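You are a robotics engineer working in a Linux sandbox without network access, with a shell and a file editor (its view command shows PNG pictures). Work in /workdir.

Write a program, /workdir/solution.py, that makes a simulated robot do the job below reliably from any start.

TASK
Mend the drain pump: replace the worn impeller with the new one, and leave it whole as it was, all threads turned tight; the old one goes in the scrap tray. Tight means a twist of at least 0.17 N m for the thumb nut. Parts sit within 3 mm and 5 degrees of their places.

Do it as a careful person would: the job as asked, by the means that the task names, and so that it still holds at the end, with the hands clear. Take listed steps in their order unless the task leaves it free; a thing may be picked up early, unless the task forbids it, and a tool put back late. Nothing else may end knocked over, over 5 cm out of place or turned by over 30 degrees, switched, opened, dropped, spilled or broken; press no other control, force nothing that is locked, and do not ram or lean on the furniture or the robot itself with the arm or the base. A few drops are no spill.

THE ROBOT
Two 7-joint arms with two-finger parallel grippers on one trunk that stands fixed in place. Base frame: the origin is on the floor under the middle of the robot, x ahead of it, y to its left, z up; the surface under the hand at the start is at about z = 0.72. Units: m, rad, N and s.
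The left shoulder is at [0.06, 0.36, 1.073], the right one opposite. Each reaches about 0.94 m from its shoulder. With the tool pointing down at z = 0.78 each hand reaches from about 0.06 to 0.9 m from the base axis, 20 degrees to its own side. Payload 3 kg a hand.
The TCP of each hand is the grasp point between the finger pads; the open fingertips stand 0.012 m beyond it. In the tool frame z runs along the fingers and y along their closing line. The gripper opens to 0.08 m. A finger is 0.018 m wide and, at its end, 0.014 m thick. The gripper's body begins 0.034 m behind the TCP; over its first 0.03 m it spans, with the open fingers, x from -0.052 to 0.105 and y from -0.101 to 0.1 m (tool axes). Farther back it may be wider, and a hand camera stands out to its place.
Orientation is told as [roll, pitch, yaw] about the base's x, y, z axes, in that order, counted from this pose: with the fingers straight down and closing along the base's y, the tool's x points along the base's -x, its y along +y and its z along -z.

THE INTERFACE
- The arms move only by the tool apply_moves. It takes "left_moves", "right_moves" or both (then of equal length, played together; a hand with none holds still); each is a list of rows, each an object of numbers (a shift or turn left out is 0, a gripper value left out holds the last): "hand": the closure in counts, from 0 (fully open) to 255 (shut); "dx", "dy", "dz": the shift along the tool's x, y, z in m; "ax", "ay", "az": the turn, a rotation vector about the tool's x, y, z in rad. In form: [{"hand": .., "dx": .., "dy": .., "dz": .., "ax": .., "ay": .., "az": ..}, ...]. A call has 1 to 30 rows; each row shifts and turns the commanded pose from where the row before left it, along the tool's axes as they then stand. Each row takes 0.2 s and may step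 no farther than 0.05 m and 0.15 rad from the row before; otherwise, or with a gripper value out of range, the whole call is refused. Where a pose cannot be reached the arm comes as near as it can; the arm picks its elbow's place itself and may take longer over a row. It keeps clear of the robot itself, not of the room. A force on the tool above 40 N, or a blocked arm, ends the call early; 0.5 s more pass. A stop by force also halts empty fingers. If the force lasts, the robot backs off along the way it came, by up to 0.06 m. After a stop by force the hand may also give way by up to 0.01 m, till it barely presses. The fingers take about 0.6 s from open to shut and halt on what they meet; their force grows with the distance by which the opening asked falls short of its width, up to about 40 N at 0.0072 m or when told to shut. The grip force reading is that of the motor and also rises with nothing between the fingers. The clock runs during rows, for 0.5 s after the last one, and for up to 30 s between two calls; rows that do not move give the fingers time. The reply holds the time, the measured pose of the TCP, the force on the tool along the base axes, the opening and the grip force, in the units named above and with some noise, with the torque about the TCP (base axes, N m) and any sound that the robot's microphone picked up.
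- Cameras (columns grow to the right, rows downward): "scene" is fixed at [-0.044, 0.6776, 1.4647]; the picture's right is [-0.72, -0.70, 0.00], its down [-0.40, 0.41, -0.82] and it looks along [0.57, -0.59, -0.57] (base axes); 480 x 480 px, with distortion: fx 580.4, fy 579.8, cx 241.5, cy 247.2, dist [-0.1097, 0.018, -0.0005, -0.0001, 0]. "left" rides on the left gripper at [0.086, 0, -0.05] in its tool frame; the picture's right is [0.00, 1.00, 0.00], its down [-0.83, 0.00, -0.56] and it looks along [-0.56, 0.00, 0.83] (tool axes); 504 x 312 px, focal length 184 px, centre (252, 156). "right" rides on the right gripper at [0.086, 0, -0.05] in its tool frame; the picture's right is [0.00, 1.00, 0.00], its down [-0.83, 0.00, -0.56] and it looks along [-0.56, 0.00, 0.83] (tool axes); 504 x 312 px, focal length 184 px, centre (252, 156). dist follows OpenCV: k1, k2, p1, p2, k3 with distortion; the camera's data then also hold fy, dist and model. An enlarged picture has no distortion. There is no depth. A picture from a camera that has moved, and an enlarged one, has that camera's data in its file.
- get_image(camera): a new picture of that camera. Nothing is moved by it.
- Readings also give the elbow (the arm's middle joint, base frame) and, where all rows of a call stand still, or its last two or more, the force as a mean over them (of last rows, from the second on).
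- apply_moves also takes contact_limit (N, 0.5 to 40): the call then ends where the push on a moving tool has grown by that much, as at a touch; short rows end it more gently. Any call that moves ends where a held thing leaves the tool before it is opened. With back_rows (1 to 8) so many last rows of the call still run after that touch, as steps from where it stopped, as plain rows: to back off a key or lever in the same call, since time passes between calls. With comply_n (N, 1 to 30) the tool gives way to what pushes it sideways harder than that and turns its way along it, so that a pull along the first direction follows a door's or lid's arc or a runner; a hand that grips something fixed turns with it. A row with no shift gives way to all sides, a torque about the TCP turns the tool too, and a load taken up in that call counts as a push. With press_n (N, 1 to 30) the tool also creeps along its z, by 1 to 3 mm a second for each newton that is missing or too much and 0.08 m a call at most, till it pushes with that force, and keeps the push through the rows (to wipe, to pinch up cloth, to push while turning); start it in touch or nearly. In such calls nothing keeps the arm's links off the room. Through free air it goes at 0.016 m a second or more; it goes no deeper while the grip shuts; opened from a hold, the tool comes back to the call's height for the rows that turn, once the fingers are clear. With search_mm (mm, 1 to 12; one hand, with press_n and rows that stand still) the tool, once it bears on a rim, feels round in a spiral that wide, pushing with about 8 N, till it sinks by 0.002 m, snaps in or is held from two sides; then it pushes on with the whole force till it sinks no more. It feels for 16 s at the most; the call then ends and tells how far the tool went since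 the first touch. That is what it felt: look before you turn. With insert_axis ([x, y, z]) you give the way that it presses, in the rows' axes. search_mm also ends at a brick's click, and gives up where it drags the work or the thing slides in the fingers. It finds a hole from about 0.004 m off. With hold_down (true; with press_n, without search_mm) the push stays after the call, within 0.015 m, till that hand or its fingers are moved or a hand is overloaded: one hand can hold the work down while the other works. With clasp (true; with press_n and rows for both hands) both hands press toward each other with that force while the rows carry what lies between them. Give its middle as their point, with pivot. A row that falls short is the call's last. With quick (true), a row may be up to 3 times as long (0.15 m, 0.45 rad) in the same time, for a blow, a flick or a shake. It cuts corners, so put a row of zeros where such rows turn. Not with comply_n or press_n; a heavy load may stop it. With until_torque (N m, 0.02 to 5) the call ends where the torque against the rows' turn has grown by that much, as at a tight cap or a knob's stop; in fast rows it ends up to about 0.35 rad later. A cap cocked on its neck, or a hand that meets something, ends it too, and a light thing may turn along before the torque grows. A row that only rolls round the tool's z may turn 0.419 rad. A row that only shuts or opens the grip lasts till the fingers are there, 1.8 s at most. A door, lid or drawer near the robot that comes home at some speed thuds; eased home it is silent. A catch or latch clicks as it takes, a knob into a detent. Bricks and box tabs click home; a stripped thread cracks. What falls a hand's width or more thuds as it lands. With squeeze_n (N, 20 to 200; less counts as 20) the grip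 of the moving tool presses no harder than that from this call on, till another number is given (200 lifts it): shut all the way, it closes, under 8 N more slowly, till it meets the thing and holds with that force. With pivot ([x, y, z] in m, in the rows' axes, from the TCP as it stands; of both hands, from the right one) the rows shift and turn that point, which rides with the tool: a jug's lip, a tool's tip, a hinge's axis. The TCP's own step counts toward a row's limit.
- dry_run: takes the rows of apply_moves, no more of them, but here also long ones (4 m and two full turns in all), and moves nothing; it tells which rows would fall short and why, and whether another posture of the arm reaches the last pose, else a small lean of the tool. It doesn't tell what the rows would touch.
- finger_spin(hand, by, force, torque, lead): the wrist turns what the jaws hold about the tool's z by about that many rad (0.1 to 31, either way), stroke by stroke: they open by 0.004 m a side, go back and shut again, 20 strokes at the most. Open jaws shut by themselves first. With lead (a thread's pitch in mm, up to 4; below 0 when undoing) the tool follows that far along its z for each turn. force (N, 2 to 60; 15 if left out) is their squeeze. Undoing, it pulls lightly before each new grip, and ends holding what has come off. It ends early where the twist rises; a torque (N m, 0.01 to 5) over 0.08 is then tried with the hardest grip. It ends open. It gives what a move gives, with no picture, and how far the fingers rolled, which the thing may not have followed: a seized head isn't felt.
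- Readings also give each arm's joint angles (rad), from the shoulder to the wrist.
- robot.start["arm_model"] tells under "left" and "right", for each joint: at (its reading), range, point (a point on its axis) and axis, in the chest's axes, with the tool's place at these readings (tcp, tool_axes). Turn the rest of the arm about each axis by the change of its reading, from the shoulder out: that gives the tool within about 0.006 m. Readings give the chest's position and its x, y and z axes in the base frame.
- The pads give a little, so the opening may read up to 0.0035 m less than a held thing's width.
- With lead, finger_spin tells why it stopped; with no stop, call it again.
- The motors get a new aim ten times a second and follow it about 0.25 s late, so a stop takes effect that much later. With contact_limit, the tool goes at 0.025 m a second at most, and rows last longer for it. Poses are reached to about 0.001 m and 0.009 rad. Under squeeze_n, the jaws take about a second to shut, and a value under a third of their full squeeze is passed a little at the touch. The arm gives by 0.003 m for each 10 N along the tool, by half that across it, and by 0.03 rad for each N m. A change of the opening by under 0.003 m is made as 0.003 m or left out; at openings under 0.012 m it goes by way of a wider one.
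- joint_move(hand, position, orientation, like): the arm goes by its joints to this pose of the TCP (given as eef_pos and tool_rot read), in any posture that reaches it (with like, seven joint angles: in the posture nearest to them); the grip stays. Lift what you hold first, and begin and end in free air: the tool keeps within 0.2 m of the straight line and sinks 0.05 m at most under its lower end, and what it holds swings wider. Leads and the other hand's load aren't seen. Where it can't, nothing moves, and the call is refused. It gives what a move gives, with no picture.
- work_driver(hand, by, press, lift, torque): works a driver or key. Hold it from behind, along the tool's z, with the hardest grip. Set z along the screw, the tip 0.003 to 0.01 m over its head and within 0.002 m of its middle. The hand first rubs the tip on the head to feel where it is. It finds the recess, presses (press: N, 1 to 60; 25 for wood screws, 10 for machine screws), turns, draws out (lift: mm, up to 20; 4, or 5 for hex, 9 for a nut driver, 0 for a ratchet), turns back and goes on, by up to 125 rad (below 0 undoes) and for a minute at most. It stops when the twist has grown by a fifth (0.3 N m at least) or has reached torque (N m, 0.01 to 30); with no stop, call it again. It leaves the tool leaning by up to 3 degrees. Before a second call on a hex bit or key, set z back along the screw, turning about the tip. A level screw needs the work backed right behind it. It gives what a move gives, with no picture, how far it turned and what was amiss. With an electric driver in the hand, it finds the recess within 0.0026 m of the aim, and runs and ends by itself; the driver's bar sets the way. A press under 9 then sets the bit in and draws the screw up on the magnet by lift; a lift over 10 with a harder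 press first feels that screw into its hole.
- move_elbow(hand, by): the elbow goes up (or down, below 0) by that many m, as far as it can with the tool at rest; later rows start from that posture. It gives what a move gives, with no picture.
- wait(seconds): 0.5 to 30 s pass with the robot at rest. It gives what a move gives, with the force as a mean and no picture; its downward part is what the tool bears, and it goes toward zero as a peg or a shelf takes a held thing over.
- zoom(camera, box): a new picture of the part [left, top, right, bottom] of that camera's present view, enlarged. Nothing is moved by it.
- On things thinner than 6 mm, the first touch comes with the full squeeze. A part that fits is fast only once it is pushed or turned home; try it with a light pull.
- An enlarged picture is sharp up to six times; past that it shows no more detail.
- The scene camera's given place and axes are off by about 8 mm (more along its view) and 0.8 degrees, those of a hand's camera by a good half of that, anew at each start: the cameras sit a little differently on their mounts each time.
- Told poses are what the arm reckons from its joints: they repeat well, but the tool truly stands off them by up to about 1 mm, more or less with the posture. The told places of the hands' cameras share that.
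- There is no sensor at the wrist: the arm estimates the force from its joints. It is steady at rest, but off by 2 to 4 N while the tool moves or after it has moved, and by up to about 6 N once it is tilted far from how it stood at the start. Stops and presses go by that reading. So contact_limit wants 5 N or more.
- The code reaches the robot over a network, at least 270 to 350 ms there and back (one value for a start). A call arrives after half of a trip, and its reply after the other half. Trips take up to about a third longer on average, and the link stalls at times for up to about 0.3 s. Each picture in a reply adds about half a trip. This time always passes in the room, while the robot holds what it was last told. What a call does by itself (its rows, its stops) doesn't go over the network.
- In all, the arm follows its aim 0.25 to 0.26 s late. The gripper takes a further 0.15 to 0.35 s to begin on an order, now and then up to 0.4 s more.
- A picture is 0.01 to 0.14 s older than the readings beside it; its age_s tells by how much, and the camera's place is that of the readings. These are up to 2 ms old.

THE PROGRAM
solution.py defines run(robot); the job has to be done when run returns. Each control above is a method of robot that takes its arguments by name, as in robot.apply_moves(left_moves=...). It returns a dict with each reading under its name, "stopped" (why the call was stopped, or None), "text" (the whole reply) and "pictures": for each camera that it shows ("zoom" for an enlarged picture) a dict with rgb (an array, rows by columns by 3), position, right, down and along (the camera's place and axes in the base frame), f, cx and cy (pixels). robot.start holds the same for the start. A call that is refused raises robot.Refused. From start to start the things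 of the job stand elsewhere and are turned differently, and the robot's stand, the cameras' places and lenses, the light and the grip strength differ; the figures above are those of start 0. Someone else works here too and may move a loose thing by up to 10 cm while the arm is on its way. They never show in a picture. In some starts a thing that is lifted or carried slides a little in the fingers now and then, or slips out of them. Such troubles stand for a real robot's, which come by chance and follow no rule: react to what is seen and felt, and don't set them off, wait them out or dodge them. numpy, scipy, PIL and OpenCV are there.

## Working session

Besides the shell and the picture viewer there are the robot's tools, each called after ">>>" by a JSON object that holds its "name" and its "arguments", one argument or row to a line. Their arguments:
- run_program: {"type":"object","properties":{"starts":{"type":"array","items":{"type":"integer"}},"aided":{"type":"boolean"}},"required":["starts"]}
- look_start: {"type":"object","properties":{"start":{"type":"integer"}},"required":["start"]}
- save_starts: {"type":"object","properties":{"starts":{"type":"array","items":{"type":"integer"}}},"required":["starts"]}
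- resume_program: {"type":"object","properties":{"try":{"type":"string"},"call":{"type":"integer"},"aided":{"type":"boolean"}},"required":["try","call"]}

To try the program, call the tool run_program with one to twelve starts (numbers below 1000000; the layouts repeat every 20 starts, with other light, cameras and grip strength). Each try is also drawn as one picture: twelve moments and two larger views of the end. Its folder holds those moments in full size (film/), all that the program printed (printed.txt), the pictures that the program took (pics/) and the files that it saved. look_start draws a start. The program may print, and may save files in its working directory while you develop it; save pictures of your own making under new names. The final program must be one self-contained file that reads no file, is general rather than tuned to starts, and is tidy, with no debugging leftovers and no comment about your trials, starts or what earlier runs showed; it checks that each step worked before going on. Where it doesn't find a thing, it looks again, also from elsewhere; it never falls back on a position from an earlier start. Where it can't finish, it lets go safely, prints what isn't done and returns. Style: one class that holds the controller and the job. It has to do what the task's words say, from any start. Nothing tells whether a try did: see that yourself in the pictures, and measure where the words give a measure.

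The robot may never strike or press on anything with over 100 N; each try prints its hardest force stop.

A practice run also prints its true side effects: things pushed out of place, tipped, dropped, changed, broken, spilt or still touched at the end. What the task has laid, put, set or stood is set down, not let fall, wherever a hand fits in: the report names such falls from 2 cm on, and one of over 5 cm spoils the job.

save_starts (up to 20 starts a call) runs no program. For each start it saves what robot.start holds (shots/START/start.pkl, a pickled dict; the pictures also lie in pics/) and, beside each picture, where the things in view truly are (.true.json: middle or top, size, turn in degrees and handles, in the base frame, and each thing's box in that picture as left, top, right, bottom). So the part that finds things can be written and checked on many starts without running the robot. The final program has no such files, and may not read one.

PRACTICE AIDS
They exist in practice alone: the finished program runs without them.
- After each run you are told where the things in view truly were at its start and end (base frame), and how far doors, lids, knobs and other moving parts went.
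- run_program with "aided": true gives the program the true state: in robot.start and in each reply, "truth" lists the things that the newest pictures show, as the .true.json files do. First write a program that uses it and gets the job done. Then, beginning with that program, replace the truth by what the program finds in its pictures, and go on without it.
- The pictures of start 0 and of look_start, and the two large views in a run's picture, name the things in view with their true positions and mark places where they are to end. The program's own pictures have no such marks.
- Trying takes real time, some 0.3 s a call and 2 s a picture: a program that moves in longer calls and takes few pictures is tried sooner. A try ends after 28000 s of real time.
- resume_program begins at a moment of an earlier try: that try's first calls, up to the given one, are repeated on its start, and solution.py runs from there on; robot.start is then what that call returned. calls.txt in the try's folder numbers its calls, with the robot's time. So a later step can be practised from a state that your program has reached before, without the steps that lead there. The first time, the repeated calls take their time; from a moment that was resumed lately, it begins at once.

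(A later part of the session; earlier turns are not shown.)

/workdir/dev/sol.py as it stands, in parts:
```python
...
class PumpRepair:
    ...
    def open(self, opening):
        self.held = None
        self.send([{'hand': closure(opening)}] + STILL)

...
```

```bash
cd /workdir; sed -n 850,1260p dev/sol.py; cat dev/tail.py
```

```text
        for place in places():
            self.use(max(SHOULDER, key=lambda hand: min(self.spare_reach(hand, place), 0.02) + 0.01 * (hand == part['hand'])))
            if self.spare_reach(self.hand, place) < -0.03 or place[1] > self.leftmost:
                continue
            known = part['at']
            part['at'] = self.floor_at(place)
            yaw = None
            if part['where'] != 'lost' or 'leans' not in part:
                yaw = self.measure(part, self.grip_yaw(part, part['at'], part['last_yaw']))
            if yaw is None and 'leans' in part and self.stand_up(part):
                yaw = self.measure(part, self.grip_yaw(part, part['at'], part['last_yaw']))
            if yaw is not None:
                part['where'] = 'lost'
                self.grasp(part, yaw, self.floor_at(part['at'])[2] + part['grip'])
                part['where'] = 'hand'
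                return
            part['at'] = known
        raise RuntimeError(f"the {part['name']} is not to be found")

    def set_down(self, part, place, yaw):
        z = place[2] + hang(part, tool_axes([0, 0, yaw]))
        touched = self.feel_down(z + 0.014, 8, 0.005) or self.feel_down(z - 0.008, 6)
        if not touched or self.tcp()[2] > z + 0.012:
            return False
        tool = tool_axes(self.angles())
        part.update(where='table', at=np.r_[(self.tcp() + tool @ part['offset'])[:2], place[2]],
                    yaw=heading(tool @ part['attitude']), last_yaw=yaw)
        self.open(part['opening'])
        self.rise(CARRY)
        return True

    def park(self, part, hands=()):
        for _ in range(4):
            place, yaw = self.parking_place(part, {self.hand, *hands})
            self.travel(place, yaw)
            if self.set_down(part, place, yaw):
                return True
            self.free &= apart(GRID, place) > 0.03
        raise RuntimeError(f"the {part['name']} cannot be set down")

    def find_tray(self):
        """Look for the tray again; tells how far it is from where it was thought to be."""
        tray = self.tray
        place = next(iter(self.sightings(tray, [self.wide_view()])), None)
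        if place is None:
            place = next(self.search(tray), None)
        if place is None:
            raise RuntimeError('the scrap tray is not to be seen')
        moved, tray['at'] = apart(place, tray['at']), place
        return moved

    def fell_into_tray(self, part):
        if part['where'] != 'lost' or apart(part['at'], self.tray['at']) > TRAY['radius'] + part['radius']:
            return False
        pose = self.how_it_lies(part, self.floor_at(self.tray['at']), 0.04)
        return pose is not None and self.floor_at(pose[0])[2] > TABLE

    def scrap(self, part):
        tray = self.tray
        for _ in range(3):
            if self.spare_reach(self.hand, tray['at']) < 0:
                part['hand'] = 'left' if self.hand == 'right' else 'right'
                return False
            yaw = self.grip_yaw(part, tray['at'] + 0.03 * UP, 0.0)
            self.travel(tray['at'], yaw, 0.88)
            if self.find_tray() < 0.02 and self.set_down(part, tray['at'] + tray['floor'] * UP, yaw):
                part['where'] = 'tray'
                if self.find_tray() > 0.025:
                    raise LookupError('the scrap tray has moved')
                return True
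        return False

    def lower_into_seat(self, part, foot, yaw, entry):
        """Bring the part down to its seat, trying a little to each side where it bears on a rim."""
        self.travel(foot, yaw)
        above = self.tcp_for(part, foot + (entry + 0.004) * UP, yaw)
        if part is self.stack[0]:
            self.move(above + 0.03 * UP, yaw, exact=True)
            if self.feel_down(above[2], 8, 0.002):
                return False
        self.move(above, yaw, exact=True)
        if not self.hold_is_unchanged(part):
            return False
        seated = above[2] - entry - 0.004
        for radius, direction in [(0, 0)] + [(r, a) for r in (0.0008, 0.0017) for a in np.radians([0, 180, 90, 270])]:
            if radius:
                self.move(above + radius * np.array([np.cos(yaw + direction), np.sin(yaw + direction), 0]), yaw, exact=True)
            self.feel_down(seated - 0.008, min(part['push'], 12), 0.0008)
            if part['push'] > 12 and self.tcp()[2] < seated + 0.006:
                self.feel_down(seated - 0.003 - part['push'] / 2200, part['push'], 0.0008)
            if self.tcp()[2] < seated + part.get('engaged', max(0.003, entry - 0.005)):
                return True
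            self.pull_up(above[2] - self.tcp()[2])
            if not self.hold_is_unchanged(part):
                break
        return False

    def stands_proud(self, part, foot):
        """How far above this foot the released part is seen to stand, or None if it is not seen there."""
        view = self.close_up(dict(part, height=self.tcp()[2] - foot[2] - 0.02), foot, 0.006)
        attitude = turn(part['yaw'] * UP)
        at = self.sweep(part, view, foot, attitude, np.arange(-0.002, part['entry'], 0.0005)[:, None] * UP)
        at, _, found = self.fit(part, [view], at, attitude, (0.0002, 0.003, 1e-4, 0.05 if 'period' in part else 1e-4))
        return at[2] - foot[2] if found > 0.38 else None

    def refit(self, part):
        if self.hand != part['hand']:
            return False
        if 'stud' in part:
            return self.screw_on(part)
        foot, home_yaw = part['home']
        yaw = nearest(self.angles()[2] + home_yaw - heading(tool_axes(self.angles()) @ part['attitude']), 0.0,
                      part.get('period', np.pi))
        if not self.lower_into_seat(part, foot, yaw, part['entry']):
            return False
        part.update(where='pump', at=foot, yaw=home_yaw)
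        proud = max(self.tcp()[2] - self.tcp_for(part, foot, yaw)[2], 0)
        self.open(part['opening'])
        for force in (25, 31, 36, None):
            self.move(foot + (proud + part['height'] + 0.022) * UP, yaw, opening=part['opening'])
            proud = self.stands_proud(part, foot)
            if proud is not None and proud < 0.0014:
                return True
            if proud is None or force is None or 'tamp' not in part:
                break
            opening, height = part['tamp']
            self.move(self.tcp(), yaw, opening=opening, exact=True)
            self.feel_down(foot[2] + height + 0.011 - force / 2200, force, 0.0007)
        raise LookupError(f"the {part['name']} did not go home")

    # Parts that have fallen over

    def how_it_lies(self, part, place, span=0.024):
        """Try every way in which the part can rest; gives the foot and attitude that suit the pictures, or None."""
        shape = dict(part, lines=(), rings=part['rings'] + part.get('underside', []))
        shifts, views, poses = self.level_shifts(span)[::2], [], []
        for swing in (-1, 1):
            self.travel(place, self.easy_yaw(place) + swing, 0.88, 0.08)
            views.append(self.close_up(part, place, span + 0.004))
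        for tilt in np.radians(part['leans']):
            guesses = []
            for way in np.arange(48 if 0 < tilt < 3 else 1) * np.pi / 24:
                attitude = turn(way * UP) @ turn([0, tilt, 0])
                foot = np.r_[place[:2] - attitude[:2, 2] * part['height'] / 2, place[2] + depth(part, tilt)]
                outlines = [(view, *self.outline(shape, view, foot, attitude)) for view in views]
                score = sum((self.edge_score(view, points[::3] + shifts[:, None], normals[::3])
                             for view, points, _, normals in outlines if len(points) >= 12), np.zeros(len(shifts)))
                guesses.append((score.max(), foot + shifts[score.argmax()], attitude))
            _, foot, attitude = max(guesses, key=lambda guess: guess[0])
            foot, attitude, found = self.fit(shape, views, foot, attitude, (0.003, 0.0007, 0.03, 0.3))
            poses.append(((found - 0.5) * len(self.outline(shape, views[1], foot, attitude)[0]), foot, attitude))
        evidence, *pose = max(poses, key=lambda pose: pose[0])
        return pose if evidence > 0 else None

    def turning_place(self, part):
        """A spot with room for the hand to lean to and fro, and the yaw at which it does so."""
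        heights, spare = self.heights(part), self.spare_reach(self.hand, SPOTS)
        room = read_map(distance_to(~self.free | (heights > 0.001)), SPOTS)
        merit = np.minimum(room, 0.12) + 0.1 * np.minimum(spare, 0.13) - 0.02 * apart(SPOTS, part['at'])
        usable = (room > 0.04) & (spare > 0.02) & (np.abs(apart(SPOTS, SHOULDER[self.hand]) - 0.52) < 0.09)
        for margin, spot, side in product((0.02, 0.008), SPOTS[usable][np.argsort(-merit[usable])], (1, -1)):
            place, yaw = np.r_[spot, TABLE], self.easy_yaw(spot) + SIDE[self.hand] * (np.pi / 4 - side * np.pi / 3)
            if spot[1] + 0.2 * np.sin(yaw) < self.leftmost and all(
                    self.has_room(heights, place + LOWEST * UP, *angles, 0.06, margin)
                    for angles in ((yaw, LEAN[0]), (yaw, LEAN[1]), (yaw + np.pi, 0.0))):
                return place, yaw
        raise RuntimeError(f"there is no room to stand the {part['name']} up")

    def lower_leaning(self, goal, yaw, pitch):
        self.move(goal + 0.1 * UP, yaw, pitch)
        self.now = self.robot.move_elbow(hand=self.hand, by=0.3)
        self.move(goal + 0.08 * UP, yaw, pitch, exact=True)
        self.move(goal, yaw, pitch, slow=True)

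    def take_leaning(self, part, foot, attitude, goal, yaw, pitch, opening):
        self.travel(goal, yaw, 0.88, opening)
        self.lower_leaning(goal, yaw, pitch)
        self.send([{'hand': 255}] + STILL, squeeze_n=min(part['squeeze'], 30))
        if self.width() > part['width'] - 0.004:
            tool = tool_axes(self.angles())
            part.update(offset=tool.T @ (foot - self.tcp()), attitude=tool.T @ attitude)
            self.held = part
        else:
            self.open(opening)
        self.move(goal + 0.08 * UP, yaw, pitch)
        if not self.held:
            raise LookupError(f"the fallen {part['name']} is not between the fingers")

    def leave_leaning(self, part, place, yaw, pitch):
        self.travel(place, yaw)
        tool = tool_axes([0, pitch, yaw])
        self.lower_leaning(place + max(hang(part, tool) + 0.001, LOWEST) * UP, yaw, pitch)
        part['at'] = self.floor_at(self.tcp() + tool @ (part['offset'] + part['attitude'][:, 2] * part['height'] / 2))
        self.open(self.width() + 0.014)
        self.move(place + 0.11 * UP, yaw, pitch, opening=0.08)

    def draw_out(self, part, foot, attitude, goal, opening):
        """Bring a part that lies close to other things into the open, leaning the hand no more than is needed."""
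        heights, easy = self.heights(part), self.easy_yaw(goal)
        place, facing = self.turning_place(part)
        yaws = easy + np.array(sorted(np.linspace(-2.4, 2.4, 49), key=abs))
        for margin, pitch, yaw in product((0.007, 0.002), (0.0, LEAN[0], 0.25, 0.45, 0.65, LEAN[1]), yaws):
            if self.has_room(heights, goal, yaw, pitch, opening, margin):
                rows = self.rows([goal + 0.14 * UP] * 2 + [goal], [(0, 0, easy), (0, 0, yaw), (0, pitch, yaw)])
                if 'every row is in reach' in self.robot.dry_run(**{self.hand + '_moves': rows})['text']:
                    self.take_leaning(part, foot, attitude, goal, yaw, pitch, opening)
                    return self.leave_leaning(part, place, facing, pitch)
        raise RuntimeError(f"the fingers cannot get at the {part['name']}")

    def tip_up(self, part, foot, attitude):
        """Take the part across its axis and set it down more nearly upright.

        That needs its top toward the camera; a part that can only be taken the other way is set down turned round.
        """
        tilt, pinch = lean(attitude), foot + part['pinch'] * attitude[:, 2]
        place, facing = self.turning_place(part)
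        goal, opening = np.r_[pinch[:2], max(pinch[2], part['at'][2] + LOWEST)], 2 * part['radius'] + 0.01
        yaws = np.arctan2(-attitude[1, 2], -attitude[0, 2]) + np.array([0, np.pi]) if tilt < 2.9 else None
        yaw = self.grip_yaw(part, goal - part['grip'] * UP, facing if yaws is None else yaws[0], yaws, opening)
        pitch = LEAN[0] if tilt > 1.2 and apart(goal, place) < 0.03 and abs(yaw - facing) < 0.5 else 0.0
        if not self.has_room(self.heights(part), goal, yaw, pitch, opening, 0.004):
            return self.draw_out(part, foot, attitude, goal, opening)
        self.take_leaning(part, foot, attitude, goal, yaw, pitch, opening)
        pitch = min(np.linspace(0, LEAN[1], 22), key=lambda pitch: lean(tool_axes([0, pitch, 0]) @ part['attitude']))
        if not pitch:
            easy = self.easy_yaw(place)
            facing = np.clip(nearest(facing + np.pi, easy), easy - 2.4, easy + 2.4)
        self.leave_leaning(part, place, facing, pitch)

    def stand_up(self, part):
        """See that the part stands on its foot with room around it; tells whether it was found at all."""
        for attempt in range(8):
            pose = self.how_it_lies(part, part['at'])
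            if pose is None and not attempt:
                return False
            if pose is None:
                break
            at = self.floor_at(pose[0] + pose[1][:, 2] * part['height'] / 2)
            part.update(where='lost', at=at)
            if lean(pose[1]) > 0.2:
                self.tip_up(part, *pose)
            elif self.room_to_grip(part, at, self.grip_yaw(part, at, 0.0)) < 0.002:
                self.draw_out(part, *pose, at + max(part['grip'], LOWEST) * UP, part['width'] + 0.01)
            else:
                return True
        raise LookupError(f"the {part['name']} is not back on its foot")

    # The thumb nuts

    def strokes(self, count, way, squeeze, press=0.0):
        """Turn the nut stroke by stroke, clockwise for a positive way; ends gripping it."""
        back = [{'hand': closure(0.033)}] + [{'az': -way * STROKE, 'dz': -press / 3}] * 3
        forth = [{'hand': 255}] + [{'az': way * STROKE, 'dz': press / 3}] * 3
        if self.send([{'dz': press}] + (back + forth) * count + [{'dz': -press}] + STILL, squeeze_n=squeeze):
            raise LookupError('the hand was stopped while turning a nut')

    def centre_on(self, nut, way):
        foot, yaw = nut['home']
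        self.open(0.033)
        self.move(foot + nut['turning'] * UP, yaw - 1.5 * way * STROKE, exact=True)

    def comes_off(self):
        """Pull lightly on the gripped nut; tells whether it followed freely, and otherwise lets go of it."""
        z = self.tcp()[2]
        self.send([{'hand': 255}] + [{'dz': -0.001}] * 3 + STILL, squeeze_n=NUT['squeeze'])
        if self.tcp()[2] > z + 0.0017 and self.now[self.hand + '_contact_force'][2] > -7:
            return True
        self.send([{'hand': closure(0.033)}, {'dz': 0.003}])
        return False

    def unscrew(self, nut, yaw):
        self.grasp(nut, yaw, nut['at'][2] + nut['turning'])
        nut.setdefault('home', (np.r_[nut['at'][:2], TABLE + nut['seat']], yaw))
        self.centre_on(nut, -1)
        for done in range(0, 75, 3):
            self.strokes(3, -1, 200 if done % 39 == 0 else nut['squeeze'])
            nut['strokes'] = nut.get('strokes', 0) + 3
            if self.comes_off():
                break
        else:
            raise RuntimeError(f"{nut['name']} does not come off")
        self.held = nut
        nut.update(where='hand', at=np.r_[nut['at'][:2], self.tcp()[2] - 0.0175])
        self.note_hold(nut, 0.002)
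        self.pull_up(0.014)

    def screw_on(self, nut):
        foot, yaw = nut['home']
        if not self.lower_into_seat(nut, foot + 0.006 * UP, yaw - 1.5 * STROKE, 0.007):
            return False
        self.held = None
        nut.update(where='pump', at=foot)
        for press in (0.001, 0.002, 0.003):
            self.strokes(3, 1, 20, press)
            self.strokes(3, 1, 20, press)
            if not self.comes_off():
                break
            self.feel_down(self.tcp()[2] - 0.003, 8)
        else:
            self.held = nut
            nut['where'] = 'hand'
            self.pull_up(0.014)
            return False
        self.centre_on(nut, 1)
        for _ in range(3, min(nut['strokes'], 45), 3):
            self.strokes(3, 1, 20)
        self.open(nut['opening'])
        return True

    def tighten(self, nut):
        """Turn on with a firm grip until the wrist has felt the twist twice, then see that the nut is right down."""
        foot, yaw = nut['home']
        self.use(nut['hand'])
        if np.linalg.norm(self.tcp() - foot - nut['turning'] * UP) > 0.003:
            self.travel(foot, yaw, opening=nut['opening'])
            self.move(foot + 0.04 * UP, yaw, exact=True)
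            self.feel_down(foot[2] + nut['turning'], 10, 0.003)
        felt = 0
        for _ in range(5):
            self.centre_on(nut, 1)
            self.strokes(3, 1, 36)
            self.centre_on(nut, -1)
            self.now = self.robot.finger_spin(hand=self.hand, by=0.8, torque=TIGHT, force=36, lead=1.0)
            felt += any(word in (self.now['stopped'] or '') for word in ('twist', 'too hard'))
            if felt == 2:
                break
        self.move(foot + 0.04 * UP, yaw, opening=nut['opening'])
        proud = self.stands_proud(nut, foot)
        if proud is None or proud > 0.0012:
            raise LookupError(f"{nut['name']} is not down on the cover")
        if not felt:
            print(f"The twist of {nut['name']} could not be felt.")

    # The job

    def persist(self, action, *arguments):
        """Do a step; after a mishap, clear the hand and begin the step again."""
        mishaps = ['']
        while len(mishaps) < 12 and mishaps.count(mishaps[-1]) < 4:
            try:
                return action(*arguments)
            except LookupError as mishap:
                mishaps.append(str(mishap))
                print(f'Trying again: {mishap}.')
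                if not self.held:
                    self.open(min(max(self.width() + 0.012, 0.033), 0.08))
                    self.rise(CARRY)
        raise RuntimeError('a step failed again and again')

    def bring(self, part, deliver):
        """Take the part from wherever it is and deliver it; if that fails, set it down for a fresh grip."""
        if part['where'] == 'pump':
            self.take_out(part)
        elif part is not self.held:
            self.pick_up(part)
        if part['where'] != 'hand' or not deliver(part):
            self.park(part, [part['hand']])
            raise LookupError(f"the {part['name']} has to be gripped anew")

    def swap_out_worn(self):
        def comfort(hand):
            at_pump, at_tray = self.spare_reach(hand, self.pump[hand][0]), self.spare_reach(hand, self.tray['at'])
            return min(4 * at_pump, at_tray, 0.12) + 0.001 * SIDE[hand]

        if 'home' not in self.worn:
            self.worn['hand'] = max(SHOULDER, key=comfort)
            self.worn['at'] = self.seat_of(self.worn)
        if not self.fell_into_tray(self.worn):
            self.bring(self.worn, self.scrap)

    def fit_new(self):
        shaft = self.stack[-1]['home'][0]
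        self.new.update(hand=self.stack[-1]['hand'], home=(np.r_[shaft[:2], TABLE + self.new['seat']], self.worn['home'][1]))
        self.bring(self.new, self.refit)

    def steps(self):
        steps = [('find the pump, the new impeller and the scrap tray', self.survey)]
        steps += [(f"take off {part['name']}", self.bring, part, self.park) for part in self.nuts + self.stack]
        steps += [('scrap the worn impeller', self.swap_out_worn), ('fit the new impeller', self.fit_new)]
        steps += [(f"refit {part['name']}", self.bring, part, self.refit) for part in self.stack[::-1] + self.nuts]
        steps += [(f"tighten {nut['name']}", self.tighten, nut) for nut in self.nuts[::-1]]
        return steps

    def withdraw(self):
        """Set down whatever is still held and take the hand away."""
        try:
            if self.held:
                self.park(self.held)
            elif self.width() < 0.03:
                self.open(0.04)
            if self.pump:
                self.rest()
        except (LookupError, RuntimeError, self.robot.Refused) as trouble:
            print(f'The hand could not be cleared: {trouble}.')

    def run(self):
        steps = self.steps()
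        try:
            while steps:
                self.persist(*steps[0][1:])
                steps.pop(0)
            print('The pump is mended.')
        except (LookupError, RuntimeError, self.robot.Refused) as trouble:
            print(f'Stopped: {trouble}. Not done: ' + '; '.join(step[0] for step in steps) + '.')
        self.withdraw()


def run(robot):
    PumpRepair(robot).run()


# ---- development logging
import pickle, sys, time, traceback
LOG = open('log.txt', 'w')
def say(*a):
    print(*a, file=LOG, flush=True)
def r3(v, k=1000, n=1):
    return np.round(np.array(v, float) * k, n).tolist()
class Dev(PumpRepair):
    def __init__(s, robot):
        PumpRepair.__init__(s, robot); s.saved = []; s.truth = {}; s.depth = 0; s.calls = 0; s.npic = 0
        outer = s
        class Proxy:
            Refused = robot.Refused
            def __getattr__(self, name):
                f = getattr(robot, name)
                def call(**k):
                    r = f(**k); outer.calls += 1
                    t = r.get('truth')
                    if isinstance(t, dict): t = t['things']
                    if t is not None and name in ('zoom', 'get_image'): outer.truth = t
                    extra = [l for l in r['text'].split('\n') if l.startswith(('heard', 'stopped', 'fingers rolled'))]
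                    if extra and name not in ('zoom', 'get_image'):
                        h = outer.hand
                        say('      !', '#%d' % outer.calls, name, ' | '.join(extra)[:130], r[h + '_eef_pos'], r[h + '_contact_force'], r[h + '_width'])
                    if name == 'finger_spin' or 'left the tool' in (r.get('stopped') or ''):
                        if name != 'finger_spin': robot.wait(seconds=1.5); outer.calls += 1
                        for cam in (outer.hand,) if name == 'finger_spin' else (outer.hand, 'scene'):
                            t = robot.get_image(camera=cam).get('truth') or []; outer.calls += 1
                            if isinstance(t, dict): t = t['things']
                            nm = 'nut' if name == 'finger_spin' else outer.held['name'].split()[1 if ' ' in outer.held['name'] else 0] if outer.held else '?'
                            say('        truth', [(x['centre'], x['yaw'], x['tilt']) for x in t if nm in x['name'] and 'centre' in x and (name != 'finger_spin' or apart(x['centre'], r[h + '_eef_pos']) < 0.02)])
                    return r
                return call
        s.robot = Proxy()
    def view(s, picture):
        v = super().view(picture); s.npic += 1; v['n'] = s.npic; v['call'] = s.calls; v['truth'] = s.truth
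        s.saved.append({k: (picture['rgb'] if k == 'rgb' else x) for k, x in v.items() if k != 'smooth'})
        return v
    def fit(s, shape, views, origin, attitude, doubt, *a, **k):
        o, A, q = super().fit(shape, views, origin, attitude, doubt, *a, **k)
        who = sys._getframe(1).f_code.co_name
        s.saved[views[-1]['n'] - 1].setdefault('fits', []).append(dict(name=shape.get('name', 'pump'), who=who, views=[v['n'] for v in views], o0=origin, A0=attitude, doubt=doubt, o=o, A=A, q=q))
        tr = [t for t in views[-1]['truth'] if 'centre' in t and apart(t['centre'], o) < 0.025 and t['name'].split()[-1] in shape.get('name', '')]
        say('      fit', who, 'pic', views[-1]['n'], '#%d' % views[-1]['call'], r3(o), 'd', r3(o - origin, n=2), 'yaw %.1f lean %.1f q %.2f' % (np.degrees(heading(A)), np.degrees(lean(A)), q),
            [(t['centre'], t['yaw'], t['tilt']) for t in tr[:1]] or '')
        return o, A, q
    def steps(s):
        def wrap(name, f):
            def g(*a):
                say('==', name, 't', s.now['time'], '#%d' % s.calls)
                pickle.dump({k: v for k, v in s.__dict__.items() if k not in ('robot', 'saved', 'now', 'truth')}, open('state_%d.pkl' % s.calls, 'wb')) if 0 else None
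                return f(*a)
            return g
        return [(n, wrap(n, f), *a) for n, f, *a in super().steps()]
def trace(name):
    f = getattr(PumpRepair, name)
    def g(s, *a, **k):
        try:
            r = f(s, *a, **k)
        except Exception as e:
            say('   ', name, 'raised', repr(e), '#%d' % s.calls); raise
        h = s.hand
        short = lambda x: x['name'] if isinstance(x, dict) and 'name' in x else r3(x, 1, 4) if isinstance(x, (np.ndarray, float)) or isinstance(x, list) and len(x) == 3 and isinstance(x[0], float) else '..' if isinstance(x, (list, dict)) and len(str(x)) > 150 else x
        say('   ', name, h, [short(x) for x in a], '->', short(r), 'tcp', r3(s.tcp()), 'yaw %.1f' % np.degrees(s.angles()[2]), 'F', s.now[h + '_contact_force'], 'w', s.width(), 'g', s.now[h + '_gripper_force'], ('q ' + str(r3(s.now[h + '_joint angles'], 1, 2))) if name in ('travel', 'move') else '',
            ('off ' + str(r3(s.held['offset'], n=2))) if name in ('note_hold',) else '')
        return r
    setattr(Dev, name, g)
for n in TRACE if 'TRACE' in globals() else ('note_hold', 'feel_down', 'hold_is_unchanged', 'stands_proud', 'parking_place', 'sightings', 'set_down', 'unscrew', 'screw_on', 'pull_up', 'travel', 'comes_off', 'turning_place', 'tip_up', 'stand_up', 'draw_out', 'take_leaning', 'find_tray', 'fell_into_tray'):
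    trace(n)
def run(robot):
    d = Dev(robot)
    try:
        d.run()
    except Exception:
        traceback.print_exc(file=sys.stdout); say(traceback.format_exc())
    say('end', d.now['time'], 'pics', d.npic, 'cpu %.0f' % time.process_time())
    for v in d.saved:
        v['rgb'] = cv2.imencode('.jpg', v['rgb'], [1, 97, cv2.IMWRITE_JPEG_SAMPLING_FACTOR, cv2.IMWRITE_JPEG_SAMPLING_FACTOR_444])[1]
    pickle.dump(dict(views=d.saved, mount=d.mount, pump=d.pump, free=d.free, ground=d.ground, greenness=d.greenness, things=d.things), open('data.pkl', 'wb'))
```

```bash
cd /workdir; cp dev/sol.py dev/sol_v11.py; cp dev/sol.py solution.py; python3 -c "import ast;ast.parse(open('solution.py').read())"
```

```text
(no output)
```

>>> {"name": "run_program", "arguments": {
  "starts": [200,201,202,203,204,205,206,207,208,209]
}}

```text
start 200: the program ran to its end; ended at 2842 s after 973 calls; force stops 0; side effects: none; picture: runs/051_start200/film.png
truly, at the start (base frame, m): new impeller middle [0.424, -0.059, 0.735], turned -13.0 degrees; yellow strainer middle [0.39, 0.13, 0.809], turned -90.0 degrees; grey pump cover middle [0.405, 0.13, 0.822], turned -90.0 degrees; thumb nut middle [0.45, 0.13, 0.801], turned -90.0 degrees; thumb nut middle [0.36, 0.182, 0.801], turned -90.0 degrees; thumb nut middle [0.36, 0.078, 0.801], turned -90.0 degrees; scrap tray top [0.289, -0.008, 0.724], turned -2.0 degrees; pump leaflet middle [0.597, 0.064, 0.853], turned -88.0 degrees
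truly, at the end (base frame, m): new impeller middle [0.39, 0.13, 0.779], turned -29.0 degrees; yellow strainer middle [0.39, 0.13, 0.809], turned -90.0 degrees; grey pump cover middle [0.406, 0.131, 0.822], turned -90.0 degrees; red shaft cap middle [0.39, 0.13, 0.802], turned -90.0 degrees; thumb nut middle [0.45, 0.13, 0.801], turned 24.0 degrees; thumb nut middle [0.36, 0.182, 0.801], turned 4.0 degrees; thumb nut middle [0.36, 0.078, 0.801], turned -14.0 degrees; worn impeller middle [0.292, -0.006, 0.739], turned -106.0 degrees; scrap tray top [0.289, -0.008, 0.724], turned -2.0 degrees
Trying again: the thumb nut 1 slipped out of the fingers.
Trying again: the thumb nut 1 slipped out of the fingers.
The pump is mended.

start 201: the program ran to its end; ended at 2503 s after 781 calls; force stops 0; side effects: none; picture: runs/051_start201/film.png
truly, at the start (base frame, m): new impeller middle [0.419, -0.045, 0.735], turned -81.0 degrees; yellow strainer middle [0.39, 0.08, 0.809], turned -90.0 degrees; grey pump cover middle [0.405, 0.08, 0.822], turned -90.0 degrees; thumb nut middle [0.45, 0.08, 0.801], turned -90.0 degrees; thumb nut middle [0.36, 0.132, 0.801], turned -90.0 degrees; thumb nut middle [0.36, 0.028, 0.801], turned -90.0 degrees; scrap tray top [0.551, -0.145, 0.724], turned -57.0 degrees; pump leaflet middle [0.646, 0.212, 0.853], turned -78.0 degrees; scrap tray middle [0.551, -0.145, 0.735], turned -57.0 degrees
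truly, at the end (base frame, m): new impeller middle [0.39, 0.08, 0.779], turned 151.0 degrees; yellow strainer middle [0.39, 0.081, 0.809], turned -90.0 degrees; grey pump cover middle [0.406, 0.081, 0.822], turned -90.0 degrees; thumb nut middle [0.45, 0.08, 0.801], turned 171.0 degrees; thumb nut middle [0.36, 0.132, 0.801], turned -45.0 degrees; thumb nut middle [0.36, 0.028, 0.801], turned -72.0 degrees; worn impeller middle [0.554, -0.146, 0.739], turned -105.0 degrees; scrap tray top [0.551, -0.145, 0.724], turned -57.0 degrees
The pump is mended.

start 202: the program ran to its end; ended at 2538 s after 842 calls; force stops 4, the hardest at 128 N; side effects: none; picture: runs/051_start202/film.png
truly, at the start (base frame, m): new impeller middle [0.501, 0.249, 0.735], turned 116.0 degrees; yellow strainer middle [0.39, 0.23, 0.809], turned -90.0 degrees; grey pump cover middle [0.405, 0.23, 0.822], turned -90.0 degrees; thumb nut middle [0.45, 0.23, 0.801], turned -90.0 degrees; thumb nut middle [0.36, 0.282, 0.801], turned -90.0 degrees; thumb nut middle [0.36, 0.178, 0.801], turned -90.0 degrees; scrap tray top [0.395, 0.032, 0.724], turned -113.0 degrees; scrap tray middle [0.395, 0.032, 0.735], turned -113.0 degrees; pump leaflet middle [0.74, 0.217, 0.853], turned -98.0 degrees
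truly, at the end (base frame, m): new impeller middle [0.39, 0.23, 0.779], turned 92.0 degrees; wear plate middle [0.39, 0.23, 0.789], turned -90.0 degrees; yellow strainer middle [0.39, 0.23, 0.809], turned -90.0 degrees; grey pump cover middle [0.405, 0.23, 0.822], turned -91.0 degrees; red shaft cap middle [0.39, 0.23, 0.802], turned -90.0 degrees; thumb nut middle [0.45, 0.23, 0.801], turned -153.0 degrees; thumb nut middle [0.36, 0.282, 0.801], turned -62.0 degrees; thumb nut middle [0.36, 0.178, 0.801], turned -93.0 degrees; worn impeller middle [0.396, 0.034, 0.739], turned -105.0 degrees; scrap tray top [0.395, 0.032, 0.724], turned -113.0 degrees
The pump is mended.

start 203: the program ran to its end; ended at 2268 s after 735 calls; force stops 0; side effects: none; picture: runs/051_start203/film.png
truly, at the start (base frame, m): new impeller middle [0.422, -0.173, 0.735], turned 66.0 degrees; yellow strainer middle [0.44, 0.13, 0.809], turned -90.0 degrees; grey pump cover middle [0.455, 0.13, 0.822], turned -90.0 degrees; thumb nut middle [0.5, 0.13, 0.801], turned -90.0 degrees; thumb nut middle [0.41, 0.182, 0.801], turned -90.0 degrees; thumb nut middle [0.41, 0.078, 0.801], turned -90.0 degrees; scrap tray top [0.389, -0.061, 0.724], turned 9.0 degrees; pump leaflet middle [0.73, -0.004, 0.853], turned -100.0 degrees; scrap tray middle [0.389, -0.061, 0.735], turned 9.0 degrees
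truly, at the end (base frame, m): new impeller middle [0.44, 0.13, 0.779], turned 92.0 degrees; wear plate middle [0.44, 0.13, 0.789], turned -90.0 degrees; yellow strainer middle [0.44, 0.13, 0.809], turned -90.0 degrees; grey pump cover middle [0.456, 0.13, 0.822], turned -90.0 degrees; red shaft cap middle [0.44, 0.13, 0.802], turned -90.0 degrees; thumb nut middle [0.5, 0.13, 0.801], turned -109.0 degrees; thumb nut middle [0.41, 0.182, 0.801], turned 2.0 degrees; thumb nut middle [0.41, 0.078, 0.801], turned -18.0 degrees; worn impeller middle [0.387, -0.061, 0.739], turned -74.0 degrees; scrap tray top [0.389, -0.061, 0.724], turned 9.0 degrees
The pump is mended.

start 204: the program ran to its end; ended at 1178 s after 389 calls; force stops 0; side effects: none; picture: runs/051_start204/film.png
truly, at the start (base frame, m): new impeller middle [0.557, 0.119, 0.735], turned -37.0 degrees; yellow strainer middle [0.44, 0.08, 0.809], turned -90.0 degrees; grey pump cover middle [0.455, 0.08, 0.822], turned -90.0 degrees; thumb nut middle [0.5, 0.08, 0.801], turned -90.0 degrees; thumb nut middle [0.41, 0.132, 0.801], turned -90.0 degrees; thumb nut middle [0.41, 0.028, 0.801], turned -90.0 degrees; scrap tray top [0.377, -0.092, 0.724], turned 0.0 degrees; pump leaflet middle [0.742, 0.07, 0.853], turned -96.0 degrees
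truly, at the end (base frame, m): new impeller middle [0.44, 0.08, 0.779], turned 90.0 degrees; wear plate middle [0.377, 0.226, 0.731], turned -140.0 degrees; yellow strainer middle [0.519, -0.11, 0.742], turned -90.0 degrees; grey pump cover middle [0.584, 0.31, 0.755], turned -90.0 degrees; red shaft cap middle [0.372, 0.081, 0.727], turned -90.0 degrees; thumb nut middle [0.557, -0.038, 0.729], turned 165.0 degrees; thumb nut middle [0.461, 0.25, 0.729], turned 34.0 degrees; thumb nut middle [0.315, 0.046, 0.729], turned -52.0 degrees; worn impeller middle [0.377, -0.09, 0.739], turned -105.0 degrees; scrap tray top [0.377, -0.092, 0.724], turned 0.0 degrees
Trying again: the wear plate is not to be seen in the pump.
Stopped: the fingers cannot get at the shaft cap. Not done: refit shaft cap; refit wear plate; refit strainer; refit cover; refit thumb nut 1; refit thumb nut 2; refit thumb nut 3; tighten thumb nut 3; tighten thumb nut 2; tighten thumb nut 1.

start 205: the program ran to its end; ended at 2344 s after 770 calls; force stops 1, the hardest at 40 N; side effects: none; picture: runs/051_start205/film.png
truly, at the start (base frame, m): new impeller middle [0.466, 0.063, 0.735], turned -14.0 degrees; yellow strainer middle [0.39, 0.13, 0.809], turned -90.0 degrees; grey pump cover middle [0.405, 0.13, 0.822], turned -90.0 degrees; thumb nut middle [0.45, 0.13, 0.801], turned -90.0 degrees; thumb nut middle [0.36, 0.182, 0.801], turned -90.0 degrees; thumb nut middle [0.36, 0.078, 0.801], turned -90.0 degrees; scrap tray top [0.448, -0.084, 0.724], turned -72.0 degrees; scrap tray middle [0.448, -0.084, 0.735], turned -72.0 degrees
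truly, at the end (base frame, m): new impeller middle [0.39, 0.13, 0.779], turned -151.0 degrees; yellow strainer middle [0.39, 0.13, 0.809], turned -86.0 degrees; grey pump cover middle [0.406, 0.13, 0.822], turned -90.0 degrees; red shaft cap middle [0.39, 0.13, 0.802], turned -90.0 degrees; thumb nut middle [0.45, 0.13, 0.801], turned -113.0 degrees; thumb nut middle [0.36, 0.182, 0.801], turned -5.0 degrees; thumb nut middle [0.36, 0.078, 0.801], turned -26.0 degrees; worn impeller middle [0.447, -0.087, 0.739], turned -74.0 degrees; scrap tray top [0.448, -0.084, 0.724], turned -72.0 degrees
Trying again: the strainer slipped out of the fingers.
The pump is mended.

start 206: the program ran to its end; ended at 2281 s after 753 calls; force stops 0; side effects: none; picture: runs/051_start206/film.png
truly, at the start (base frame, m): new impeller middle [0.346, 0.157, 0.735], turned 34.0 degrees; grey pump cover middle [0.455, 0.18, 0.822], turned -90.0 degrees; thumb nut middle [0.5, 0.18, 0.801], turned -90.0 degrees; thumb nut middle [0.41, 0.232, 0.801], turned -90.0 degrees; thumb nut middle [0.41, 0.128, 0.801], turned -90.0 degrees; scrap tray top [0.478, -0.057, 0.724], turned 142.0 degrees; scrap tray middle [0.478, -0.057, 0.735], turned 142.0 degrees; pump leaflet middle [0.736, 0.293, 0.853], turned -108.0 degrees
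truly, at the end (base frame, m): yellow strainer middle [0.44, 0.18, 0.809], turned -90.0 degrees; grey pump cover middle [0.456, 0.18, 0.822], turned -90.0 degrees; red shaft cap middle [0.44, 0.18, 0.802], turned -90.0 degrees; thumb nut middle [0.5, 0.18, 0.801], turned -106.0 degrees; thumb nut middle [0.41, 0.232, 0.801], turned 16.0 degrees; thumb nut middle [0.41, 0.128, 0.801], turned -6.0 degrees; worn impeller middle [0.479, -0.058, 0.739], turned -107.0 degrees; scrap tray top [0.478, -0.057, 0.724], turned 142.0 degrees
Trying again: the cover slipped out of the fingers.
The pump is mended.

start 207: the program ran to its end; ended at 2250 s after 691 calls; force stops 0; side effects: none; picture: runs/051_start207/film.png
truly, at the start (base frame, m): new impeller middle [0.459, 0.133, 0.735], turned -31.0 degrees; yellow strainer middle [0.59, 0.13, 0.809], turned -90.0 degrees; grey pump cover middle [0.605, 0.13, 0.822], turned -90.0 degrees; thumb nut middle [0.65, 0.13, 0.801], turned -90.0 degrees; thumb nut middle [0.56, 0.182, 0.801], turned -90.0 degrees; thumb nut middle [0.56, 0.078, 0.801], turned -90.0 degrees; scrap tray top [0.603, -0.206, 0.724], turned -22.0 degrees; scrap tray middle [0.603, -0.206, 0.735], turned -22.0 degrees; pump leaflet middle [0.803, 0.238, 0.853], turned -83.0 degrees
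truly, at the end (base frame, m): new impeller middle [0.59, 0.13, 0.779], turned -29.0 degrees; yellow strainer middle [0.59, 0.13, 0.809], turned -90.0 degrees; grey pump cover middle [0.606, 0.13, 0.822], turned -90.0 degrees; thumb nut middle [0.65, 0.13, 0.801], turned -112.0 degrees; thumb nut middle [0.56, 0.182, 0.801], turned 6.0 degrees; thumb nut middle [0.56, 0.078, 0.801], turned -10.0 degrees; worn impeller middle [0.602, -0.205, 0.739], turned -108.0 degrees; scrap tray top [0.603, -0.206, 0.724], turned -22.0 degrees
The pump is mended.

start 208: the program ran to its end; ended at 2629 s after 863 calls; force stops 10, the hardest at 184 N; side effects: none; picture: runs/051_start208/film.png
truly, at the start (base frame, m): new impeller middle [0.325, -0.006, 0.735], turned -73.0 degrees; yellow strainer middle [0.39, 0.18, 0.809], turned -90.0 degrees; grey pump cover middle [0.405, 0.18, 0.822], turned -90.0 degrees; thumb nut middle [0.45, 0.18, 0.801], turned -90.0 degrees; thumb nut middle [0.36, 0.232, 0.801], turned -90.0 degrees; thumb nut middle [0.36, 0.128, 0.801], turned -90.0 degrees; scrap tray top [0.422, -0.13, 0.724], turned -167.0 degrees; scrap tray middle [0.422, -0.13, 0.735], turned -167.0 degrees; pump leaflet middle [0.655, 0.194, 0.853], turned -91.0 degrees
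truly, at the end (base frame, m): new impeller middle [0.39, 0.18, 0.779], turned -89.0 degrees; yellow strainer middle [0.389, 0.18, 0.809], turned -90.0 degrees; grey pump cover middle [0.406, 0.181, 0.822], turned -90.0 degrees; thumb nut middle [0.45, 0.18, 0.801], turned -102.0 degrees; worn impeller middle [0.423, -0.126, 0.739], turned -106.0 degrees; scrap tray top [0.422, -0.13, 0.724], turned -167.0 degrees
Trying again: the wear plate has to be gripped anew.
Trying again: the hand was stopped while turning a nut.
Trying again: the hand was stopped while turning a nut.
The pump is mended.

start 209: the program ran to its end; ended at 2244 s after 692 calls; force stops 1, the hardest at 40 N; side effects: none; picture: runs/051_start209/film.png
truly, at the start (base frame, m): new impeller middle [0.352, -0.087, 0.735], turned -52.0 degrees; yellow strainer middle [0.44, 0.03, 0.809], turned -90.0 degrees; grey pump cover middle [0.455, 0.03, 0.822], turned -90.0 degrees; thumb nut middle [0.5, 0.03, 0.801], turned -90.0 degrees; thumb nut middle [0.41, 0.082, 0.801], turned -90.0 degrees; thumb nut middle [0.41, -0.022, 0.801], turned -90.0 degrees; scrap tray top [0.525, -0.17, 0.724], turned 45.0 degrees; scrap tray middle [0.525, -0.17, 0.735], turned 45.0 degrees; pump leaflet middle [0.785, 0.142, 0.853], turned -101.0 degrees
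truly, at the end (base frame, m): new impeller middle [0.44, 0.03, 0.779], turned -89.0 degrees; yellow strainer middle [0.44, 0.03, 0.809], turned -90.0 degrees; grey pump cover middle [0.456, 0.031, 0.822], turned -90.0 degrees; thumb nut middle [0.5, 0.03, 0.801], turned -118.0 degrees; thumb nut middle [0.41, 0.082, 0.801], turned -8.0 degrees; thumb nut middle [0.41, -0.022, 0.801], turned -36.0 degrees; worn impeller middle [0.524, -0.17, 0.739], turned -106.0 degrees; scrap tray top [0.525, -0.17, 0.724], turned 45.0 degrees
The pump is mended.
```

```bash
cd /workdir; ls runs/051_start202; head -c 1500 runs/051_start202/calls.txt; echo; for s in 202 205 208 209; do echo == $s; grep -n -i -E "force|stop|block" runs/051_start$s/calls.txt | grep -v -i "contact_limit" | cut -c1-260 | head -30; done
```

```text
calls.txt
film
film.png
pics
printed.txt
solution.py
1 2.5 s apply_moves
2 5.3 s apply_moves
3 5.6 s get_image
4 6.3 s get_image
5 10.1 s apply_moves
6 11.5 s apply_moves
7 14.6 s apply_moves
8 16.4 s apply_moves
9 16.8 s zoom
10 17.2 s get_image
11 21.8 s apply_moves
12 22.2 s zoom
13 22.6 s get_image
14 27.2 s apply_moves
15 27.5 s zoom
16 32.1 s apply_moves
17 32.7 s zoom
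18 35.8 s apply_moves
19 36.1 s zoom
20 36.6 s get_image
21 43.4 s apply_moves
22 49.4 s apply_moves
23 51.2 s apply_moves
24 51.5 s zoom
25 52.0 s get_image
26 56.5 s apply_moves
27 56.8 s zoom
28 57.3 s get_image
29 61.9 s apply_moves
30 62.3 s zoom
31 66.7 s apply_moves
32 67.0 s zoom
33 70.0 s apply_moves
34 70.3 s zoom
35 70.9 s get_image
36 74.0 s apply_moves
37 80.8 s apply_moves
38 96.6 s apply_moves
39 96.9 s zoom
40 102.9 s apply_moves
41 104.3 s apply_moves
42 105.7 s apply_moves
43 107.2 s apply_moves
44 108.7 s apply_moves
45 110.2 s apply_moves
46 110.5 s zoom
47 112.1 s apply_moves
48 113.6 s apply_moves
49 115.0 s apply_moves
50 116.4 s apply_moves
51 117.9 s apply_moves
52 119.3 s apply_moves
53 122.0 s apply_moves
54 124.0 s apply_moves
55 124.3 s zoom
56 126.3 s apply_moves
57 128.6 s apply_moves
58 130.0 s apply_moves
59 131.6 s apply_moves
60 133.0 s apply_moves
61 134.4 s apply_moves
62 135.9 s apply_moves
63 145.3 s apply_moves
64 147.3 s apply_moves
65 149.2 s apply_moves
66 159.3 s apply_moves
67 161.4 s apply_moves
68 163.4 s apply_moves
69 172.5 s apply_moves
70 174.5 s apply_moves
71 176.5 s apply_moves
72 185.8 s apply_moves
73 
== 202
== 205
== 208
== 209
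```

```bash
cd /workdir; ls -la --time-style=full-iso runs/051_start20*/film.png | awk '{print $7,$9}'; ls runs/051_start208/pics | head -8; ls runs/051_start208/pics | wc -l; ls runs/051_start208/film; cat runs/051_start208/pics/$(ls runs/051_start208/pics | grep json | tail -1) | head -c 900; echo; awk '{t=$2; d=t-p; p=t; if ($4!="zoom" && $4!="get_image") printf "%s:%.1f ", $1, d; else printf "[%s] ", $1}' runs/051_start208/calls.txt | fold -w 4000 | tail -c 4500
```

```text
00:00:00.000000000 runs/051_start200/film.png
00:00:00.000000000 runs/051_start201/film.png
00:00:00.000000000 runs/051_start202/film.png
00:00:00.000000000 runs/051_start203/film.png
00:00:00.000000000 runs/051_start204/film.png
00:00:00.000000000 runs/051_start205/film.png
00:00:00.000000000 runs/051_start206/film.png
00:00:00.000000000 runs/051_start207/film.png
00:00:00.000000000 runs/051_start208/film.png
00:00:00.000000000 runs/051_start209/film.png
000_left.json
000_left.png
000_right.json
000_right.png
000_scene.json
000_scene.png
003_right.json
003_right.png
194
00_0s.png
01_56s.png
02_124s.png
03_237s.png
04_381s.png
05_615s.png
06_865s.png
07_1130s.png
08_1402s.png
09_1738s.png
10_2154s.png
11_2629s.png
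{"position": [0.5378, 0.1811, 0.8842], "right": [0.004, -1.0, -0.0044], "down": [-0.8294, -0.0058, 0.5586], "along": [-0.5586, 0.0015, -0.8294], "f": 832.2, "cx": 252.0, "cy": -36.2, "age_s": 0.033}
1.9 295:5.9 296:1.4 297:1.4 298:1.6 299:1.5 300:1.5 [301] 302:1.6 303:1.4 304:1.5 305:1.4 306:1.4 307:1.4 308:2.8 309:1.9 [310] 311:6.6 312:7.6 313:2.6 [314] 315:6.2 316:4.5 317:1.5 318:1.6 319:2.1 [320] 321:2.9 [322] 323:6.8 324:1.5 325:1.4 326:1.5 327:1.5 328:1.4 [329] 330:1.7 331:1.5 332:1.4 333:1.5 334:1.5 335:1.4 336:3.0 337:1.8 [338] 339:6.6 340:1.6 341:1.4 342:1.4 343:1.6 344:1.4 345:1.4 [346] 347:2.2 348:5.4 349:1.5 350:1.9 351:1.4 [352] 353:1.7 354:1.6 355:2.0 356:6.9 357:6.8 358:5.7 359:1.4 360:1.6 [361] 362:2.2 363:3.0 [364] 365:7.7 366:1.4 367:1.4 368:1.6 369:1.4 370:1.4 [371] 372:3.0 373:1.8 [374] 375:7.4 376:2.4 377:1.6 378:1.4 379:1.4 [380] 381:5.0 382:1.4 383:3.5 384:1.4 385:1.9 386:1.4 [387] 388:2.2 389:3.0 [390] 391:7.1 392:1.4 393:1.5 394:1.4 395:1.4 396:1.4 [397] 398:3.1 399:1.9 [400] 401:7.4 402:2.7 403:2.4 404:1.6 [405] 406:7.8 407:2.7 408:2.2 409:3.9 410:1.5 411:1.6 412:2.2 413:1.8 414:1.8 [415] 416:7.1 417:1.5 418:1.5 [419] 420:3.0 421:1.9 [422] 423:7.4 424:2.7 425:2.4 [426] 427:5.0 428:1.4 429:1.8 430:1.4 [431] 432:2.5 433:2.1 [434] 435:6.6 436:1.4 437:1.5 438:1.4 439:1.4 440:1.5 [441] 442:3.0 443:2.4 [444] 445:5.4 446:2.0 [447] 448:2.0 449:5.2 450:1.5 451:1.8 452:1.5 [453] 454:2.2 455:2.4 [456] 457:5.3 458:1.4 459:1.4 460:1.4 461:1.5 462:1.5 [463] 464:1.6 465:1.5 466:4.8 467:2.4 [468] 469:6.3 470:1.4 471:1.4 472:1.5 473:1.4 474:1.5 475:1.5 476:4.4 477:1.4 478:1.4 479:1.5 480:1.4 481:1.5 482:1.4 [483] 484:2.9 485:5.0 486:1.4 487:1.7 488:2.0 [489] 490:2.0 491:2.2 [492] 493:7.3 494:1.5 495:1.5 496:1.5 497:1.4 498:1.5 [499] 500:3.2 501:2.0 [502] 503:7.5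 504:5.4 505:2.0 [506] 507:3.2 508:1.5 509:2.0 [510] 511:1.7 512:1.4 513:1.4 514:1.5 515:1.4 516:1.4 517:4.1 518:1.4 519:10.3 520:10.6 521:2.1 522:2.0 523:1.5 524:1.4 525:10.4 526:10.6 527:11.1 528:10.7 529:10.6 530:10.7 531:10.
6 532:11.5 533:10.3 534:10.8 535:1.9 536:2.3 537:6.6 [538] 539:7.4 [540] 541:3.3 542:2.0 [543] 544:7.5 545:1.8 546:1.9 547:1.5 548:1.4 549:1.4 550:1.4 551:1.5 [552] 553:3.0 554:1.6 555:1.9 [556] 557:1.6 558:1.4 559:1.4 560:1.5 561:1.5 562:1.4 563:4.1 564:1.4 565:11.5 566:11.5 567:2.1 568:2.1 569:1.4 570:1.5 571:1.4 572:1.5 573:1.4 574:1.5 575:1.4 576:10.8 577:11.0 578:10.6 579:10.2 580:10.9 581:11.0 582:11.1 583:10.4 584:10.6 585:10.8 586:1.9 587:2.6 588:3.6 589:32.3 [590] 591:7.4 592:1.4 593:1.4 594:1.5 595:1.4 596:1.4 [597] 598:3.2 599:2.1 [600] 601:5.5 602:1.9 603:1.4 604:1.4 605:1.5 606:1.4 607:1.5 [608] 609:4.0 610:1.5 611:10.4 612:11.2 613:2.1 614:1.8 615:1.5 616:1.5 617:1.5 618:1.4 619:1.4 620:1.5 621:1.5 622:10.8 623:11.7 624:11.4 625:10.5 626:10.8 627:10.7 628:10.9 629:10.8 630:10.1 631:10.4 632:2.5 633:1.8 634:1.5 635:1.5 636:1.4 637:1.5 638:1.4 639:1.5 640:9.9 641:2.6 642:3.0 643:1.5 644:1.5 645:1.5 646:1.4 647:1.4 648:13.6 649:1.8 650:2.7 651:1.4 652:1.4 653:1.5 654:1.4 655:1.6 656:9.2 657:1.9 658:3.0 659:1.4 660:1.4 661:1.4 662:1.5 663:1.4 664:13.8 665:1.7 [666] 667:2.0 668:5.5 669:1.4 670:16.4 671:4.0 672:1.4 673:1.5 674:1.4 675:1.5 676:1.4 677:2.4 678:1.7 679:2.2 680:1.5 681:1.4 682:1.6 683:1.5 684:1.4 685:9.6 686:1.7 687:3.0 688:1.5 689:1.5 690:1.4 691:1.4 692:1.4 693:2.3 694:2.5 695:3.0 696:1.4 697:1.4 698:1.6 699:1.4 700:1.5 701:9.0 702:2.3 703:3.1 704:1.5 705:3.7 706:1.7 707:2.8 708:1.5 709:1.4 710:1.4 711:1.5 712:1.4 713:9.5 714:1.6 715:3.0 716:2.6 717:1.6 718:3.1 719:9.6 720:1.8 721:3.1 722:1.4 723:9.0 724:1.9 725:2.7 726:1.4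 727:5.5 728:1.7 729:2.3 730:2.2 731:4.0 732:2.4 733:1.9 734:2.2 735:1.4 736:1.5 737:1.4 738:1.5 739:3.6 740:1.8 741:2.3 742:2.0 743:4.0 744:1.4 745:1.5 746:1.4 747:1.5 748:1.4 749:2.4 750:1.7 751:2.4 752:1.4 753:1.4 754:1.4 755:1.5 756:1.4 757:9.5 758:1.7 759:3.0 760:1.4 761:1.5 762:1.5 763:1.5 764:1.4 765:3.7 766:1.8 767:2.9 768:1.4 769:1.5 770:1.4 771:1.5 772:9.6 773:1.8 774:3.1 775:2.5 776:1.7 777:3.0 778:1.4 779:1.6 780:1.4 781:1.5 782:1.3 783:10.5 784:1.9 785:3.0 786:1.5 787:1.6 788:1.4 789:1.5 790:9.9 791:2.3 792:3.0 793:1.4 794:1.4 795:1.6 796:1.4 797:9.5 798:1.8 799:3.2 800:1.5 801:1.4 802:1.4 803:1.4 804:1.5 805:12.6 806:1.6 807:2.9 808:1.5 809:1.4 810:1.5 811:1.5 812:1.5 813:9.8 814:1.7 815:3.0 816:1.5 817:1.4 818:1.6 819:1.4 820:1.4 821:10.7 822:2.2 [823] 824:2.0 825:4.5 826:4.0 827:1.4 828:1.4 829:1.5 830:1.4 831:1.4 832:2.4 833:1.7 834:2.4 835:1.5 836:1.5 837:1.4 838:1.4 839:1.4 840:9.5 841:1.6 842:3.1 843:1.4 844:1.5 845:1.4 846:1.5 847:1.4 848:12.2 849:1.7 850:3.0 851:9.6 852:1.8 853:3.1 854:1.4 855:1.5 856:1.4 857:1.4 858:1.5 859:12.2 860:2.3 [861] 862:2.0 863:5.8 
```

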